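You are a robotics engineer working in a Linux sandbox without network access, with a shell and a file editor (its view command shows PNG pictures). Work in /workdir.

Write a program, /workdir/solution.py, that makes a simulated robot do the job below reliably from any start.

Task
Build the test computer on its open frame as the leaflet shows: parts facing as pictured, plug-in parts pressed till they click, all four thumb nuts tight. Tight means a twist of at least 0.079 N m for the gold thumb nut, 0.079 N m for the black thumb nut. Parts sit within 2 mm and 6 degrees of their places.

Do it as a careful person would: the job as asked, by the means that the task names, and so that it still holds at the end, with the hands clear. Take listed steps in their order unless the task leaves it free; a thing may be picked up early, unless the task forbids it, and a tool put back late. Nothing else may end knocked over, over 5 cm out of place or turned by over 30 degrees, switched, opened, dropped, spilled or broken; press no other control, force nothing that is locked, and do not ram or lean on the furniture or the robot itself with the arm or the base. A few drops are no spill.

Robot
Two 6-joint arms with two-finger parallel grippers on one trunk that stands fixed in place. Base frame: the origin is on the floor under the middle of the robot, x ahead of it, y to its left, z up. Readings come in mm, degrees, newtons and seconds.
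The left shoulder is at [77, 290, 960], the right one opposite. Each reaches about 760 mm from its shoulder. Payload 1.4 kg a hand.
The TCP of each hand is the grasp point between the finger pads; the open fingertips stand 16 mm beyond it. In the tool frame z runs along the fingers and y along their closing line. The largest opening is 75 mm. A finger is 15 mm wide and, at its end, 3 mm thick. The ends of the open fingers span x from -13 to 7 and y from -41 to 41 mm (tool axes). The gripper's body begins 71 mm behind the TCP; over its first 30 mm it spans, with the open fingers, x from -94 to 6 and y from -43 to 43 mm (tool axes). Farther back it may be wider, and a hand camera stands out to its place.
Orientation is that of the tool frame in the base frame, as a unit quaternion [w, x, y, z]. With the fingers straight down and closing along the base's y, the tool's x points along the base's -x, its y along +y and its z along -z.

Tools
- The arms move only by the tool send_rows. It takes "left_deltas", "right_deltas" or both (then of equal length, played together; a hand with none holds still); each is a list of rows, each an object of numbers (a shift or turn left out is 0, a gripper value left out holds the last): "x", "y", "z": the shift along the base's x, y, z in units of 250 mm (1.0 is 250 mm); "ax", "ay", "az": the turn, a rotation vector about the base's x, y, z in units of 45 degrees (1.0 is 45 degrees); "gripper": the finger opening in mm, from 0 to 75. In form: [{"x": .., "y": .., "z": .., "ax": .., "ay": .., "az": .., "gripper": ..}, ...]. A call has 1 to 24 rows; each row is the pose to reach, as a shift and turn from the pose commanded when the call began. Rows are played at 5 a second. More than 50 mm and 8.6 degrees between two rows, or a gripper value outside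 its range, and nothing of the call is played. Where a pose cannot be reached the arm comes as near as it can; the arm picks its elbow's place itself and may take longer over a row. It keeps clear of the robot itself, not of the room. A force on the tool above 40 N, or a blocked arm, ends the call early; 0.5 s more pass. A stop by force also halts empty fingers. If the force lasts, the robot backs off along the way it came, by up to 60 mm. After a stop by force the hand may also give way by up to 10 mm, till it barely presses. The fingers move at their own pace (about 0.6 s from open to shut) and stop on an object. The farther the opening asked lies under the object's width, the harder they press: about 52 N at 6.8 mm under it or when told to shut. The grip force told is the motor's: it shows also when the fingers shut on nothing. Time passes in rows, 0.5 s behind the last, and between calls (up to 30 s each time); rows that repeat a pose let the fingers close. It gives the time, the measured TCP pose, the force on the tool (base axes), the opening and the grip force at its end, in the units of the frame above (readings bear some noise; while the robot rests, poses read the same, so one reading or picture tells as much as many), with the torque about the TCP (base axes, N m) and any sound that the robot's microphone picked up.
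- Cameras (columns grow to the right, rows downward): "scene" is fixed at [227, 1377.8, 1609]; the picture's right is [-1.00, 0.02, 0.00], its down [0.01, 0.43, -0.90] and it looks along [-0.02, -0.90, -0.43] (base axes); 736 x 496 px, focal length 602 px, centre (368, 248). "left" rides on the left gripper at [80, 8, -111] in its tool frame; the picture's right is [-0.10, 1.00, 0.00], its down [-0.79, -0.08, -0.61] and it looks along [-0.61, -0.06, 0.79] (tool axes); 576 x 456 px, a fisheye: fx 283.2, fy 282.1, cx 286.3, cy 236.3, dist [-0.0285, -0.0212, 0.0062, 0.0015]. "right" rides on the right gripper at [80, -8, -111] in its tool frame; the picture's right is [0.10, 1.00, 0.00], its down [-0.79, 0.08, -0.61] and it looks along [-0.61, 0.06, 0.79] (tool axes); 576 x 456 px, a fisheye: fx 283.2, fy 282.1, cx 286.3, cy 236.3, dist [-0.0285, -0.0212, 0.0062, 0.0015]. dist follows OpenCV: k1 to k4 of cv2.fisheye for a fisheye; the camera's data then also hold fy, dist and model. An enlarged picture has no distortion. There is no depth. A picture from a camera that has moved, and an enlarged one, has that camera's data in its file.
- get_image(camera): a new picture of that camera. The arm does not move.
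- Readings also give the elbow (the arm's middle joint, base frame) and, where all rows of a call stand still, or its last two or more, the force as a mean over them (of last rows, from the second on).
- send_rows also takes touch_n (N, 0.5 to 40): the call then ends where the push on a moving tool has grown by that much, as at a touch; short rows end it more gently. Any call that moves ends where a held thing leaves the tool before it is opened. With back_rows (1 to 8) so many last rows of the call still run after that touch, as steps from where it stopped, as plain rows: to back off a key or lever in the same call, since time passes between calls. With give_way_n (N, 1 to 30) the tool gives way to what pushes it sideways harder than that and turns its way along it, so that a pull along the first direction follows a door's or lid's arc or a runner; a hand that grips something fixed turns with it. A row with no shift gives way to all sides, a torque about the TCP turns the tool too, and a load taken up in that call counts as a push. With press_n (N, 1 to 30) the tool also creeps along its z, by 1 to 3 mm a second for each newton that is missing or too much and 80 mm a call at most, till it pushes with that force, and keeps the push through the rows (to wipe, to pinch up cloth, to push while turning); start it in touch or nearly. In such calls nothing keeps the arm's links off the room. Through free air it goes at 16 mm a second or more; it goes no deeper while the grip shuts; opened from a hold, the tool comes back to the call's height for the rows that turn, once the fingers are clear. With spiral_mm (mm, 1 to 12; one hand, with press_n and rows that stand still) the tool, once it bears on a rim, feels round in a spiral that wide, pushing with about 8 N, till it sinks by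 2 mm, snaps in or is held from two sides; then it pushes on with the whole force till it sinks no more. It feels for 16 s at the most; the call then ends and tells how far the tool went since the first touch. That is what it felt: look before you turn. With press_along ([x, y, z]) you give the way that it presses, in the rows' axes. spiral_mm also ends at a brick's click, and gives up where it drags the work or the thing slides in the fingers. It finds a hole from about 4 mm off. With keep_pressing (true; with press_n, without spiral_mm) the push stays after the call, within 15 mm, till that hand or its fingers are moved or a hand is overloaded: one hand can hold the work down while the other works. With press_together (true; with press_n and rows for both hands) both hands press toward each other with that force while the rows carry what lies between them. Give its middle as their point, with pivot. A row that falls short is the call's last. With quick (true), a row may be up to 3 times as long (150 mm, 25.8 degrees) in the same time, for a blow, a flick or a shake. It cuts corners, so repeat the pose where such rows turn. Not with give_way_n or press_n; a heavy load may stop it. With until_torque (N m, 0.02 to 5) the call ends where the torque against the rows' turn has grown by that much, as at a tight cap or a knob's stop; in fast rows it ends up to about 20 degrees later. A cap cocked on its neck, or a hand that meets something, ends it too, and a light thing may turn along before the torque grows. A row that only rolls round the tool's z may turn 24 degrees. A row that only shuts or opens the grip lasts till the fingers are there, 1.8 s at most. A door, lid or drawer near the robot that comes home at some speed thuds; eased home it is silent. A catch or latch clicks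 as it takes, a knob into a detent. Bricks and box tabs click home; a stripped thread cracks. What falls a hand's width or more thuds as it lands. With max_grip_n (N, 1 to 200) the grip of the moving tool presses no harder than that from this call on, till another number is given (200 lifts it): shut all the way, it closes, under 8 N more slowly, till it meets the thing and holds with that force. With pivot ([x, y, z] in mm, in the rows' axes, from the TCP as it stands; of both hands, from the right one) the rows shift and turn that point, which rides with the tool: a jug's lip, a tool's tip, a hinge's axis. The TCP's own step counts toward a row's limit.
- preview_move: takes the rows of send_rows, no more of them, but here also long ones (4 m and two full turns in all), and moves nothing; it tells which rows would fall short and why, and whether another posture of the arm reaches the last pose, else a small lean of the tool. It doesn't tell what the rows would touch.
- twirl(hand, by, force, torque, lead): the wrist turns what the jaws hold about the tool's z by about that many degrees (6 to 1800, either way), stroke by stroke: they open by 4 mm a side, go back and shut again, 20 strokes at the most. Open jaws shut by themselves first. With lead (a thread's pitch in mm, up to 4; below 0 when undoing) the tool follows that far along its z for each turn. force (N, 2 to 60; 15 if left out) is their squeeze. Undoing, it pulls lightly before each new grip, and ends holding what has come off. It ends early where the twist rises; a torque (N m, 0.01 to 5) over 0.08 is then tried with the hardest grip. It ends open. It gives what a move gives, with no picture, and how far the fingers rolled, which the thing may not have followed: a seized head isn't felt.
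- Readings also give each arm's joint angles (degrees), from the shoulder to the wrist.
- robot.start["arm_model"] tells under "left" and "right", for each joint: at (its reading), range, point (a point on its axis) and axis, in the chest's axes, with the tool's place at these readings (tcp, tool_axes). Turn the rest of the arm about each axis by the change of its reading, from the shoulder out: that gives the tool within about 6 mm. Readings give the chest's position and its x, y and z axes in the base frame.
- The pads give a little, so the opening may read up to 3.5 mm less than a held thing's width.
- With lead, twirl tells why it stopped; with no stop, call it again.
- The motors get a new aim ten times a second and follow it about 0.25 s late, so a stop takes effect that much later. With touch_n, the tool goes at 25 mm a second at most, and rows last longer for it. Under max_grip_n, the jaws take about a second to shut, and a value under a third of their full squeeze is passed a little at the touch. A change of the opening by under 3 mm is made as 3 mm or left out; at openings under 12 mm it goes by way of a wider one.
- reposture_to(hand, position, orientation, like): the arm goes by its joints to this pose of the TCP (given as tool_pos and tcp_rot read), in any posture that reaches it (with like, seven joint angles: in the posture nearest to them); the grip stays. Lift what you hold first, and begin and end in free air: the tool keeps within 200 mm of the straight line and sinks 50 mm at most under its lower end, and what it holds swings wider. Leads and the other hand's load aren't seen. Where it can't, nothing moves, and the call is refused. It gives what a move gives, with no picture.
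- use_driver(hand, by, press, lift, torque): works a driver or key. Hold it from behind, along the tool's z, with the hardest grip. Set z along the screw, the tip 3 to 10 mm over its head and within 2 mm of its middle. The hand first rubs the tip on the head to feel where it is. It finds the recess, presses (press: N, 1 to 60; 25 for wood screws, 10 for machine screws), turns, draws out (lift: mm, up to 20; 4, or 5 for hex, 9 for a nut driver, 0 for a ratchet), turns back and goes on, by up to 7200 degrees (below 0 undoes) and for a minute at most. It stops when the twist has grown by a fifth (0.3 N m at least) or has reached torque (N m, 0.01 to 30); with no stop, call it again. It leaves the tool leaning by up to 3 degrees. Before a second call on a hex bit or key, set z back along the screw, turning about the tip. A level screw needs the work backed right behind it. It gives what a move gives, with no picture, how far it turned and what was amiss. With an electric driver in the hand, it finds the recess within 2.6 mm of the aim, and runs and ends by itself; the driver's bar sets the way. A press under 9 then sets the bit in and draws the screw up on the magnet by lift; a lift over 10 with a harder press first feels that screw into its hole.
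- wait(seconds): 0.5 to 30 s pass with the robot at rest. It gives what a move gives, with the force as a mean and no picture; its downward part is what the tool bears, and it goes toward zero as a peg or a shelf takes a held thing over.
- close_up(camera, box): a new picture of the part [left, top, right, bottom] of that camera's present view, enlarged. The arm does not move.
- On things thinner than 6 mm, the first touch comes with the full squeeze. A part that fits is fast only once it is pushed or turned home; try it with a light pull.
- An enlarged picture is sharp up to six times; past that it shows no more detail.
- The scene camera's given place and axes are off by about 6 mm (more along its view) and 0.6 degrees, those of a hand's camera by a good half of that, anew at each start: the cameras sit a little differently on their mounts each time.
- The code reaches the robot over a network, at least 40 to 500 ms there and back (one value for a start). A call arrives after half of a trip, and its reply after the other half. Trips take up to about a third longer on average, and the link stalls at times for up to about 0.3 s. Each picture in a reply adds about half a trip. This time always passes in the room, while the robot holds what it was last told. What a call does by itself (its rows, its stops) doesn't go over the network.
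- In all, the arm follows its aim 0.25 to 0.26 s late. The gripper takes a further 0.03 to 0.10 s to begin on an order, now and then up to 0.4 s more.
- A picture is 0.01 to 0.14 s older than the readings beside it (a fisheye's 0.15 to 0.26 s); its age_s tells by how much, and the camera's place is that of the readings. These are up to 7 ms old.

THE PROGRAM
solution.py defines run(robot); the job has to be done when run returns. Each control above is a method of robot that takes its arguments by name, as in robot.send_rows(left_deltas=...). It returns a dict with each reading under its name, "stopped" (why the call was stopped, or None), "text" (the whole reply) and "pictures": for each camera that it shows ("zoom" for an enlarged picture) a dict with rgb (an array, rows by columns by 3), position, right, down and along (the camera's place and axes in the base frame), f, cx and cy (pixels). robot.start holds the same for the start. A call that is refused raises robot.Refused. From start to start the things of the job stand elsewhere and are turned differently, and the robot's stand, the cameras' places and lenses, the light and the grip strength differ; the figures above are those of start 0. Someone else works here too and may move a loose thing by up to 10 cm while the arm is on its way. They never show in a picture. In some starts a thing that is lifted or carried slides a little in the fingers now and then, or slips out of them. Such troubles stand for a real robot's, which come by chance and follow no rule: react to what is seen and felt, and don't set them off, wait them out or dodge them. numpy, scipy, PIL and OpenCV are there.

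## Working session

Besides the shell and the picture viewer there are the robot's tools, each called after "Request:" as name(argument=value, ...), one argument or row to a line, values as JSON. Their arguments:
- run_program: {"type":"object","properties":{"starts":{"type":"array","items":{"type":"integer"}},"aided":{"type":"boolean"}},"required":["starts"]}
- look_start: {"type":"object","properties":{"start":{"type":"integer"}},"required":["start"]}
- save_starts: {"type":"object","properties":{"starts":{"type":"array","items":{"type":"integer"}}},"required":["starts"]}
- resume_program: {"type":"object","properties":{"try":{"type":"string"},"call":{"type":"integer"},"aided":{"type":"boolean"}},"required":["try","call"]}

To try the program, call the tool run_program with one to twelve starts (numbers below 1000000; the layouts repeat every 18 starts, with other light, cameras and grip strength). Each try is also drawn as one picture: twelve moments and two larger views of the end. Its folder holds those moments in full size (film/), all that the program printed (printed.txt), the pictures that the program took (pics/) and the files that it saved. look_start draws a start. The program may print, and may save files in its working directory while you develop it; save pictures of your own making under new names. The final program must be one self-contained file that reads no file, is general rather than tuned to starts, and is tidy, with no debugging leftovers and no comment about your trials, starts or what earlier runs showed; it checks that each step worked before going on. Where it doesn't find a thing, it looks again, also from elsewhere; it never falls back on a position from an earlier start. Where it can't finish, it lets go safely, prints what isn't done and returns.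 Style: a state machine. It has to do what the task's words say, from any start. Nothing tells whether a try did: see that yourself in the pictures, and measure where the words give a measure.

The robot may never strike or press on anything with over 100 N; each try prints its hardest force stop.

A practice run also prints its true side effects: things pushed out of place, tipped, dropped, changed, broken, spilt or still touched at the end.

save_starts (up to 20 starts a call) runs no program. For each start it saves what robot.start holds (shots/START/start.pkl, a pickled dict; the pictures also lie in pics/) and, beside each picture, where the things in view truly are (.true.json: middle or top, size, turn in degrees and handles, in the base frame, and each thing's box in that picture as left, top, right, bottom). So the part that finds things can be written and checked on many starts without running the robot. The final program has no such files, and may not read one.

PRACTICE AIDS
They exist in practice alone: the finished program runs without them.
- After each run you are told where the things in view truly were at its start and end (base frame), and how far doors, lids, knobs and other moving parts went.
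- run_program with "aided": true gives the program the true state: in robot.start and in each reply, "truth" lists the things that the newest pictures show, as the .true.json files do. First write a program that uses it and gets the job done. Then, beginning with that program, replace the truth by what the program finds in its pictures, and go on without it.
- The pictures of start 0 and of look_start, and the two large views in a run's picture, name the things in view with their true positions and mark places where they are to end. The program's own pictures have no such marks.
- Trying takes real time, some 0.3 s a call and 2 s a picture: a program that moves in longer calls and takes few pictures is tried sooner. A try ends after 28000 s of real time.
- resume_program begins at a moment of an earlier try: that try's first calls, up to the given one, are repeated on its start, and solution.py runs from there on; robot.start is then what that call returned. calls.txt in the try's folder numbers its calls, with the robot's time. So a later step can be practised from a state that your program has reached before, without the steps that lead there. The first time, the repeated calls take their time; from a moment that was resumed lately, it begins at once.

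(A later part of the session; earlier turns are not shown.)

```bash
cd /workdir; cat > dev/ed.py <<'EOF'
import os
def _path(p):
    return '/workdir/src/'+[f for f in sorted(os.listdir('/workdir/src')) if f.startswith(p)][0] if '/' not in p else p
def sub(path,a,b,n=1):
    path=_path(path)
    s=open(path).read(); assert s.count(a)>=1,(path,a); assert n==0 or s.count(a)==1,('many',path,a); open(path,'w').write(s.replace(a,b))
def swap(path,start,end,new):
    path=_path(path)
    s=open(path).read(); assert start in s,(path,start); i=s.index(start); j=s.index(end,i+1) if end else len(s); open(path,'w').write(s[:i]+new+s[j:])
EOF
cp dev/sim.py old/sim_1420.py; python3 /tmp/e1.py && echo applied; wc -l src/*.py
```

```text
applied
   146 src/a_geom.py
    68 src/b_kin.py
   490 src/c_vision.py
   210 src/d_models.py
   103 src/d_parts.py
   178 src/e_world.py
   209 src/f_arm.py
   299 src/g_sight.py
   514 src/h_plan.py
   150 src/h_slide.py
   615 src/i_skills.py
   189 src/j_job.py
  3171 total
```

```bash
cd /workdir; cat src/a_geom.py src/b_kin.py src/d_parts.py src/e_world.py
```

```text
import contextlib
import copy
import functools
import itertools
import math

import cv2
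import numpy as np
from scipy.sparse import coo_matrix
from scipy.sparse.csgraph import dijkstra
from scipy.spatial import ConvexHull
from scipy.spatial.transform import Rotation

# ------------------------------------------------------------------ geometry
# Poses are 4x4 matrices, lengths are millimetres and angles are degrees.

UP = np.array([0.0, 0.0, 1.0])


def turn(vector):
    """Rotation matrix of a rotation vector."""
    return cv2.Rodrigues(np.radians(np.asarray(vector, float)))[0]


def turn_of(matrix):
    """Rotation vector of a rotation matrix or pose."""
    return Rotation.from_matrix(matrix[:3, :3]).as_rotvec(degrees=True)


def rx(angle):
    return turn((angle, 0, 0))


def ry(angle):
    return turn((0, angle, 0))


def rz(angle):
    return turn((0, 0, angle))


def pose(place=(0, 0, 0), axes=None):
    result = np.eye(4)
    result[:3, 3] = place
    if axes is not None:
        result[:3, :3] = axes
    return result


def inverse(frame):
    return pose(-frame[:3, :3].T @ frame[:3, 3], frame[:3, :3].T)


def apply(frame, points):
    return np.asarray(points, float) @ frame[:3, :3].T + frame[:3, 3]


def shifted(frame, shift):
    """The pose moved along the outer axes."""
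    return pose(frame[:3, 3] + shift, frame[:3, :3])


def raised(frame, height):
    return shifted(frame, UP * height)


def turned_about(frame, point, axes):
    """The pose turned about a point, both given in the outer axes."""
    return pose(point + axes @ (frame[:3, 3] - point), axes @ frame[:3, :3])


def placed(frames, points):
    """The same points under many poses."""
    return points @ np.swapaxes(frames[..., :3, :3], -1, -2) + frames[..., None, :3, 3]


def twisted(frame, middle, twists):
    """The pose after one or many twists: a shift and a turn about a middle, in the outer axes."""
    axes = Rotation.from_rotvec(twists[..., 3:], degrees=True).as_matrix()
    result = np.tile(np.eye(4), twists.shape[:-1] + (1, 1))
    result[..., :3, :3] = axes @ frame[:3, :3]
    result[..., :3, 3] = middle + twists[..., :3] + axes @ (frame[:3, 3] - middle)
    return result


def lever(frame, point):
    """Turns a twist in a frame's own axes about its origin into one in the outer axes about a point."""
    axes = frame[:3, :3]
    result = np.kron(np.eye(2), axes)
    result[:3, 3:] = np.radians(np.cross(axes.T, point - frame[:3, 3])).T
    return result


def variances(spread, axes=None):
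    """Covariance of a twist from its spread along the given axes."""
    basis = np.kron(np.eye(2), np.eye(3) if axes is None else axes)
    return basis @ np.diag(np.square(spread, dtype=float)) @ basis.T


def spaced(points, order, distance, count):
    """Indices of the first points in an order that keep a distance from each other."""
    chosen = []
    for index in order:
        if not chosen or np.linalg.norm(points[chosen] - points[index], axis=1).min() > distance:
            chosen.append(index)
            if len(chosen) == count:
                break
    return chosen


def blend(first, second, share):
    swing = turn_of(second[:3, :3] @ first[:3, :3].T)
    return pose(first[:3, 3] + share * (second[:3, 3] - first[:3, 3]), turn(share * swing) @ first[:3, :3])


def gap(first, second):
    """Distance and angle between two poses."""
    return norm(first[:3, 3] - second[:3, 3]), norm(turn_of(first[:3, :3] @ second[:3, :3].T))


def heading(frame):
    return math.degrees(math.atan2(frame[1, 0], frame[0, 0]))


def lean(frame):
    """Angle between a pose's z axis and the vertical."""
    return math.degrees(math.acos(np.clip(frame[2, 2], -1, 1)))


def wrap(angle, period=360.0):
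    return (angle + period / 2) % period - period / 2


def norm(vector):
    return float(np.linalg.norm(vector))


def unit(vectors):
    vectors = np.asarray(vectors, float)
    return vectors / (np.linalg.norm(vectors, axis=-1, keepdims=True) + 1e-12)


def hand_axes(yaw=0.0, pitch=0.0, roll=0.0):
    """Tool axes: fingers down, rolled sideways, pitched forward, then turned about the vertical."""
    return rz(yaw) @ ry(-pitch) @ rx(roll) @ np.diag([-1.0, 1.0, -1.0])


# ---------------------------------------------------------------- kinematics

JOINT_LOW = np.array([-100.0, -88.0, 2.0, -88.0, 12.0, -118.0])
JOINT_HIGH = np.array([100.0, 118.0, 165.0, 88.0, 168.0, 118.0])
UPPER_ARM = 264.0
FOREARM = np.array([245.0, 0.0, 60.0])
WRIST_LINK = 74.0
WRIST_TO_TCP = np.array([44.0, 0.0, 166.3])
FLANGE = np.array([[0.0, 0.0, 1.0], [0.0, 1.0, 0.0], [-1.0, 0.0, 0.0]])


class Chain:
    """Forward and inverse kinematics of one arm."""

    def __init__(self, side):
        self.mirror = 1.0 if side == "left" else -1.0
        self.base = np.array([60.0, 300.0 * self.mirror, 960.0])

    def links(self, q):
        """Points and axes of the six joints, and the tool's pose."""
        m = self.mirror
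        swing = rz(-m * q[0])
        shoulder = self.base + swing[:, 0] * 20.0
        elbow = shoulder + swing @ ry(q[1])[:, 2] * UPPER_ARM
        knuckle = elbow + swing @ ry(q[1] + q[2] - 90) @ FOREARM
        link = swing @ ry(q[1] + q[2] + q[3] - 90)
        wrist = knuckle + link[:, 0] * WRIST_LINK
        axes = link @ rz(m * (q[4] - 90)) @ rx(-m * q[5]) @ FLANGE
        points = np.array([self.base, shoulder, elbow, knuckle, wrist, wrist])
        side = swing[:, 1]
        hinges = np.array([-m * UP, side, side, side, m * link[:, 2], -m * axes[:, 2]])
        return points, hinges, pose(wrist + axes @ WRIST_TO_TCP, axes)

    def tool(self, q):
        return self.links(q)[2]

    def jacobian(self, q):
        """Shift (mm) and turn (degrees) of the tool for one degree at each joint."""
        points, hinges, tool = self.links(q)
        return np.vstack([np.radians(np.cross(hinges, tool[:3, 3] - points)).T, hinges.T])

    def joints(self, tools):
        """Joint angles for one or many tool poses, with the elbow up. Too far a pose gives an overstretched elbow."""
        m = self.mirror
        axes = tools[..., :3, :3]
        wrist = tools[..., :3, 3] - axes @ WRIST_TO_TCP - self.base
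        azimuth = np.arctan2(wrist[..., 1], wrist[..., 0])
        cos, sin = np.cos(azimuth)[..., None], np.sin(azimuth)[..., None]
        rows = axes @ FLANGE.T
        forward, side = cos * rows[..., 0, :] + sin * rows[..., 1, :], cos * rows[..., 1, :] - sin * rows[..., 0, :]
        pitch = np.arctan2(-rows[..., 2, 0], forward[..., 0])
        bend = np.arcsin(np.clip(side[..., 0], -1, 1))
        roll = np.arctan2(-side[..., 2], side[..., 1])
        ahead = np.hypot(wrist[..., 0], wrist[..., 1]) - 20.0 - WRIST_LINK * np.cos(pitch)
        above = wrist[..., 2] + WRIST_LINK * np.sin(pitch)
        reach, fore = np.hypot(ahead, above), math.hypot(FOREARM[0], FOREARM[2])
        inner = np.arccos(np.clip((UPPER_ARM ** 2 + reach ** 2 - fore ** 2) / (2 * UPPER_ARM * reach), -1, 1))
        crook = np.arccos(np.clip((reach ** 2 - UPPER_ARM ** 2 - fore ** 2) / (2 * UPPER_ARM * fore), -1, 1))
        second = np.arctan2(ahead, above) - inner
        third = crook + math.atan2(FOREARM[2], FOREARM[0]) - np.maximum(reach / (UPPER_ARM + fore) - 1, 0)
        fourth = wrap(pitch + np.pi / 2 - second - third, 2 * np.pi)
        return np.degrees(np.stack([-m * azimuth, second, third, fourth, np.pi / 2 + m * bend, -m * roll], -1))


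def leeway(q):
    """Degrees left before a joint ends or the elbow is stretched; negative where out of reach."""
    return np.minimum(np.minimum(q - JOINT_LOW, JOINT_HIGH - q).min(-1), (q[..., 2] - 19.0) / 2)


# --------------------------------------------------------------------- kinds

class Pinch:
    """Two opposite faces for the fingers: their middle, the direction across them and their measures."""

    def __init__(self, middle, across, width, length, height, bites=(7.0, 13.0, 22.0), up=UP):
        self.middle, self.across, self.width = np.array(middle, float), np.array(across, float), width
        self.face = np.array([np.cross(up, across), up], float)
        self.size, self.bites = np.array([length, height], float), bites


class Kind:
    """A sort of thing: its shape, telling colour, weight in newtons, how often it repeats round z and where to press it."""

    def __init__(self, shape, mark, weight, pinches=(), repeats=1, centre=None, rests=None, crown=(0, 0)):
        self.shape, self.mark, self.weight = shape, np.array(mark, float), weight
        self.pinches, self.repeats = pinches, repeats
        self.centre = shape.middle if centre is None else np.array(centre, float)
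        self.rests = rests or self.find_rests()
        above = np.array([(*crown, 150.0)]) + [(x, y, 0) for x in (-3, 0, 3) for y in (-3, 0, 3)]
        self.crown = np.array([*crown, 150 - min(shape.cast(point, -UP[None])[0][0] for point in above)])
        marked = [solid for solid in shape.solids if np.abs(solid.colour - self.mark).max() < 25]
        areas = np.array([ConvexHull(solid.corners).area for solid in marked])
        self.mark_at = marked[areas.argmax()].corners.mean(0) if areas.max() > 0.4 * areas.sum() else shape.middle
        self.patch = min(areas.sum() / 4, 1.5 * shape.radius ** 2)

    def skin(self):
        """Points on its outside, for checking that it is carried clear."""
        hull = ConvexHull(self.shape.corners)
        sides = self.shape.corners[np.vstack([hull.simplices[:, :2], hull.simplices[:, 1:], hull.simplices[:, ::2]])]
        points = np.vstack([self.shape.corners[hull.vertices], points_along(sides, 6.0)[0]])
        return points[spaced(points, range(len(points)), 9.0, 400)]

    def stands(self):
        """The poses in which it may be left. A small thing may also be left leaning, to fall onto its foot."""
        turns = [pose(axes=rz(360 * k / self.repeats)) for k in range(self.repeats * (self.repeats <= 4))]
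        stands = [rest @ each for rest in self.rests for each in ([pose()] if rest[2, 2] > 0.99 else turns) if rest[2, 2] > -0.9]
        leaning = [pose(axes=turn(21.0 * rz(angle)[:, 0])) for angle in range(0, 360, 90) if self.shape.radius < 20]
        return stands, [raised(frame, -apply(frame, self.shape.corners)[:, 2].min()) for frame in leaning]

    def find_rests(self):
        """The poses in which it lies firmly on a level top, upright ones first."""
        hull = ConvexHull(self.shape.corners)
        rests, seen = [], []
        for plane in sorted(hull.equations, key=lambda plane: plane[2]):
            down = plane[:3]
            key = np.r_[down[2], math.hypot(*down[:2]) * np.exp(1j * self.repeats * math.atan2(down[1], down[0]))]
            if any(np.abs(key - other).max() < 0.1 for other in seen):
                continue
            hinge = np.cross(down, -UP) if abs(down[2]) < 0.9999 else np.array([1.0, 0.0, 0.0])
            rest = pose(axes=turn(unit(hinge) * math.degrees(math.acos(np.clip(-down[2], -1, 1)))))
            centre, corners = apply(rest, self.centre), apply(rest, self.shape.corners)
            floor = corners[:, 2].min()
            foot = cv2.convexHull(corners[corners[:, 2] < floor + 0.1, :2].astype(np.float32))
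            if cv2.pointPolygonTest(foot, tuple(centre[:2]), True) > 0.09 * (centre[2] - floor):
                seen.append(key)
                rests.append(shifted(rest, (-centre[0], -centre[1], -floor)))
        return rests


ALONG_X, ALONG_Y = (1, 0, 0), (0, 1, 0)


def square_pinches(width, zs):
    return [Pinch((0, 0, sum(zs) / 2), across, width, width, zs[1] - zs[0]) for across in (ALONG_X, ALONG_Y)]


def nut_kind(colour):
    pinches = [Pinch((0, 0, 6.8), rz(angle)[:, 0], 13.5, 13.5, 13.5, (7.0, 10.0)) for angle in range(0, 180, 15)]
    return Kind(nut_model(colour), colour, 0.1, pinches, 16)


def catalogue():
    spacers = [Pinch((x, y, PLATE_TOP + 5), rz(angle)[:, 0], 8.5, 9, 10, (7.5,)) for x, y in STUDS for angle in (0, 60, 120)]
    cooler = [Pinch((0, 0, 70.6), ALONG_X, 35.8, 79.8, 70.3), *square_pinches(37, (0, 13)),
              *(Pinch((x, side * 41.8, 39), ALONG_Y, 3, 26, 14, (10.0, 12.0)) for x in (-28, -30, -32) for side in (1, -1))]
    ears = [Pinch((0, side * 45, 3.5), ALONG_X, 18, 12, 7, (6.0, 8.0)) for side in (1, -1)]
    return {
        "frame": Kind(frame_model(), (60, 61, 61), 24.0, spacers),
        "mainboard": Kind(board_model(), GREEN, 3.4, [Pinch((-53.5, 0, 3.5), ALONG_X, 27.3, 50, 7, (6.0,))], centre=(15, 0, 5)),
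        "gold nut": nut_kind(GOLD),
        "black nut": nut_kind(BLACK),
        "processor": Kind(processor_model(), SILVER, 0.3, [Pinch((0, 0, 2.3), ALONG_X, 40, 26, 4.7, (4.2,))]),
        "contact frame": Kind(contact_frame_model(), RED, 0.3, [Pinch((0, 0, 3.5), ALONG_X, 54, 50, 7, (6.0, 8.0)), *ears], 2),
        "heat sink": Kind(heat_sink_model(), (34, 57, 96), 0.1, square_pinches(20, (0, 17.9)), 4, (0, 0, 7)),
        "power module": Kind(power_model(), (175, 148, 50), 0.3, [Pinch((-8, 0.2, 24), ALONG_Y, 8.1, 30, 25),
                                                                  Pinch((0, 0, 5.5), ALONG_X, 50, 8, 11, (6.5,))]),
        "memory": Kind(memory_model(), (94, 72, 140), 0.3, [Pinch((0, 0, 20), ALONG_X, 7, 129, 24),
                                                            Pinch((0, 0, 16.4), UP, 32.8, 50, 6.8, (5.8,), ALONG_X)]),
        "cooler": Kind(cooler_model(), COPPER, 2.5, cooler, centre=(-3, 0, 52)),
        "fan": Kind(fan_model(), (46, 48, 48), 0.8, [Pinch((0, 0, 0), ALONG_X, 25, 80, 80)],
                    rests=[pose((0, 0, 40)), *(pose((0, 0, 12.5), ry(angle)) for angle in (90, -90))]),
        "button": Kind(button_model(), BLACK, 0.1, square_pinches(16, (0.8, 17.1)), 4),
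        "drive": Kind(drive_model(), (70, 126, 130), 0.6, [Pinch((0, 0, 50), ALONG_Y, 7, 70, 100),
                                                           Pinch((0, 0, 40), ALONG_X, 70, 7, 50, (6.0,))]),
        "card": Kind(card_model(), (128, 60, 62), 1.5, [Pinch((-11, 7.5, 41), ALONG_Y, 16.7, 109, 50),
                                                        Pinch((-11, 8.3, 41.1), UP, 49.8, 50, 15, (11.0,), ALONG_Y),
                                                        Pinch((0, 0, 34), UP, 68, 50, 3.4, (6.2,), ALONG_Y)], crown=(0, 9.5)),
    }


# ------------------------------------------------------- what is known, and how well

class Belief:
    """A Kalman filter over the arms' calibration and the poses of all things."""

    def __init__(self):
        self.covariance = np.zeros((0, 0))
        self.members = []

    def enrol(self, member, covariance):
        size = len(self.covariance)
        member.slot = slice(size, size + len(covariance))
        self.covariance = np.pad(self.covariance, (0, len(covariance)))
        self.members.append(member)
        self.reset(member, covariance)

    def reset(self, member, covariance):
        self.covariance[member.slot] = self.covariance[:, member.slot] = 0.0
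        self.covariance[member.slot, member.slot] = covariance

    def loosen(self, member, covariance):
        self.covariance[member.slot, member.slot] += covariance

    def derive(self, member, rows, covariance):
        """Makes a member's error follow from the others', to within a covariance."""
        shared = rows @ self.covariance
        self.covariance[member.slot], self.covariance[:, member.slot] = shared, shared.T
        self.covariance[member.slot, member.slot] = shared @ rows.T + covariance

    def rows(self, member, block):
        result = np.zeros((len(block), len(self.covariance)))
        result[:, member.slot] = block
        return result

    def doubt(self, rows):
        return rows @ self.covariance @ rows.T

    def learn(self, rows, prior, value, posterior):
        """Takes in what has been learnt of a quantity: its prior covariance, its value and its new covariance."""
        gain = np.linalg.solve(prior, rows @ self.covariance).T
        change = gain @ value
        for member in self.members:
            member.correct(change[member.slot])
        self.covariance -= gain @ (prior - posterior) @ gain.T
        self.covariance = (self.covariance + self.covariance.T) / 2

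    def tie(self, rows, covariance):
        """Takes in that a quantity is as expected, to within a covariance."""
        prior = self.doubt(rows) + covariance
        self.learn(rows, prior, np.zeros(len(rows)), np.zeros_like(prior))


class Posture:
    """Joint readings and the direction in which each joint moved last."""

    def __init__(self, q, trend):
        self.q, self.trend = np.array(q, float), np.array(trend, float)


class Calibration:
    """Where a hand and its camera truly are for given joint readings."""

    STAND, JOINTS, DRIFT, MOUNT = slice(0, 6), slice(6, 36), slice(30, 36), slice(36, 42)
    WANDER = np.array([0.07, 0.1, 0.12, 0.25, 0.2, 0.2])
    SPREAD = np.concatenate([(1.0, 1.0, 2.0, 0.15, 0.15, 0.15), (0.5, 0.8, 1.5, 3.0, 1.8, 2.0),
                             (0.2, 0.4, 0.3, 0.6, 1.2, 0.3), (0.01, 0.6, 1.0, 3.0, 5.0, 12.0),
                             (0.08, 0.05, 0.03, 0.05, 0.06, 0.05), WANDER, (3.0, 3.0, 3.5, 0.35, 0.35, 0.5)])
    USUAL = np.array([0.0, 30.0, 80.0, 50.0, 90.0, 0.0])

    def __init__(self, chain, mount, belief):
        self.chain, self.mount, self.belief = chain, mount, belief
        self.values = np.zeros(len(self.SPREAD))
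        belief.enrol(self, np.diag(self.SPREAD ** 2))

    def correct(self, change):
        self.values = self.values + change

    def terms(self, posture):
        """Each joint's error is made of an offset, a scale error, sag, backlash and a slow drift."""
        points, hinges, tool = self.chain.links(posture.q)
        weight = (np.cross(UP, apply(tool, (-35.0, 0.0, -95.0)) - points) * hinges).sum(1) / 300
        return np.hstack([np.eye(6), np.diag((posture.q - self.USUAL) / 50), np.diag(weight),
                          np.diag(posture.trend), np.eye(6)])

    def stand(self):
        return twisted(np.eye(4), self.chain.base, self.values[self.STAND])

    def errors(self, posture):
        return self.terms(posture) @ self.values[self.JOINTS]

    def tool(self, posture):
        return self.stand() @ self.chain.tool(posture.q + self.errors(posture))

    def eye(self, posture):
        return self.tool(posture) @ twisted(self.mount, self.mount[:3, 3], self.values[self.MOUNT])

    def tool_rows(self, posture, point):
        """How the hand's twist about a point depends on the filter's state."""
        points, hinges, _ = self.chain.links(posture.q + self.errors(posture))
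        points, hinges = apply(self.stand(), points), hinges @ self.stand()[:3, :3].T
        block = np.zeros((6, len(self.values)))
        block[:, self.STAND] = lever(pose(points[0]), point)
        block[:, self.JOINTS] = np.vstack([np.radians(np.cross(hinges, point - points)).T, hinges.T]) @ self.terms(posture)
        return self.belief.rows(self, block)

    def eye_rows(self, posture, point):
        rows = self.tool_rows(posture, point)
        rows[:, self.slot][:, self.MOUNT] = lever(pose(self.eye(posture)[:3, 3], self.tool(posture)[:3, :3]), point)
        return rows

    def wander(self, distance):
        """Lets the drift forget itself over a distance (degrees) that the joints have moved."""
        keep = math.exp(-distance / 60.0)
        index = np.arange(self.slot.start, self.slot.stop)[self.DRIFT]
        covariance = self.belief.covariance
        covariance[index] *= keep
        covariance[:, index] *= keep
        covariance[index, index] += (1 - keep ** 2) * self.WANDER ** 2
        self.values[self.DRIFT] *= keep

    def exact(self, tool, trend=np.zeros(6)):
        """Joint readings at which the hand truly has a pose."""
        true = q = self.chain.joints(inverse(self.stand()) @ tool)
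        for _ in range(3):
            q = true - self.errors(Posture(q, trend))
        return q

    def roughly(self, tools):
        """Joint readings, to about a degree, for many true poses."""
        true = self.chain.joints(inverse(self.stand()) @ tools)
        offsets, scales = self.values[self.JOINTS].reshape(5, 6)[:2]
        q = true - offsets - scales * (true - self.USUAL) / 50
        q[..., 2] = np.minimum(q[..., 2], 19.0 + 4.0 * (true[..., 2] - 14.5))
        return q

    def leeway(self, tools):
        return leeway(self.roughly(tools))


class Thing:
    """A thing on the bench or in a hand. Its pose is kept in the world, or in the tool frame while it is held."""

    def __init__(self, name, kind, belief):
        self.name, self.kind, self.shape, self.belief = name, kind, kind.shape, belief
        self.local, self.hand, self.width, self.seen, self.last = None, None, 0.0, False, None
        belief.enrol(self, np.zeros((6, 6)))

    @property
    def pose(self):
        return self.local if self.hand is None else self.hand.tool @ self.local

    @property
    def middle(self):
        return apply(self.pose, self.shape.middle)

    def put(self, local, covariance, hand=None):
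        self.local, self.hand, self.seen = local, hand, self.seen and hand is None
        self.belief.reset(self, covariance)

    def put_on(self, carrier, local, covariance):
        self.local, self.hand = carrier.pose @ local, None
        self.belief.derive(self, carrier.rows(self.middle), covariance)

    def forget(self):
        self.last, self.local, self.hand, self.seen = self.middle, None, None, False

    def correct(self, change):
        if self.local is not None:
            self.local = twisted(self.local, apply(self.local, self.shape.middle), change)

    def rows(self, point):
        """How the thing's twist about a point depends on the filter's state."""
        if self.hand is None:
            return self.belief.rows(self, lever(pose(self.middle), point))
        own = self.belief.rows(self, lever(pose(self.middle, self.hand.tool[:3, :3]), point))
        return own + self.hand.calibration.tool_rows(self.hand.posture, point)
```

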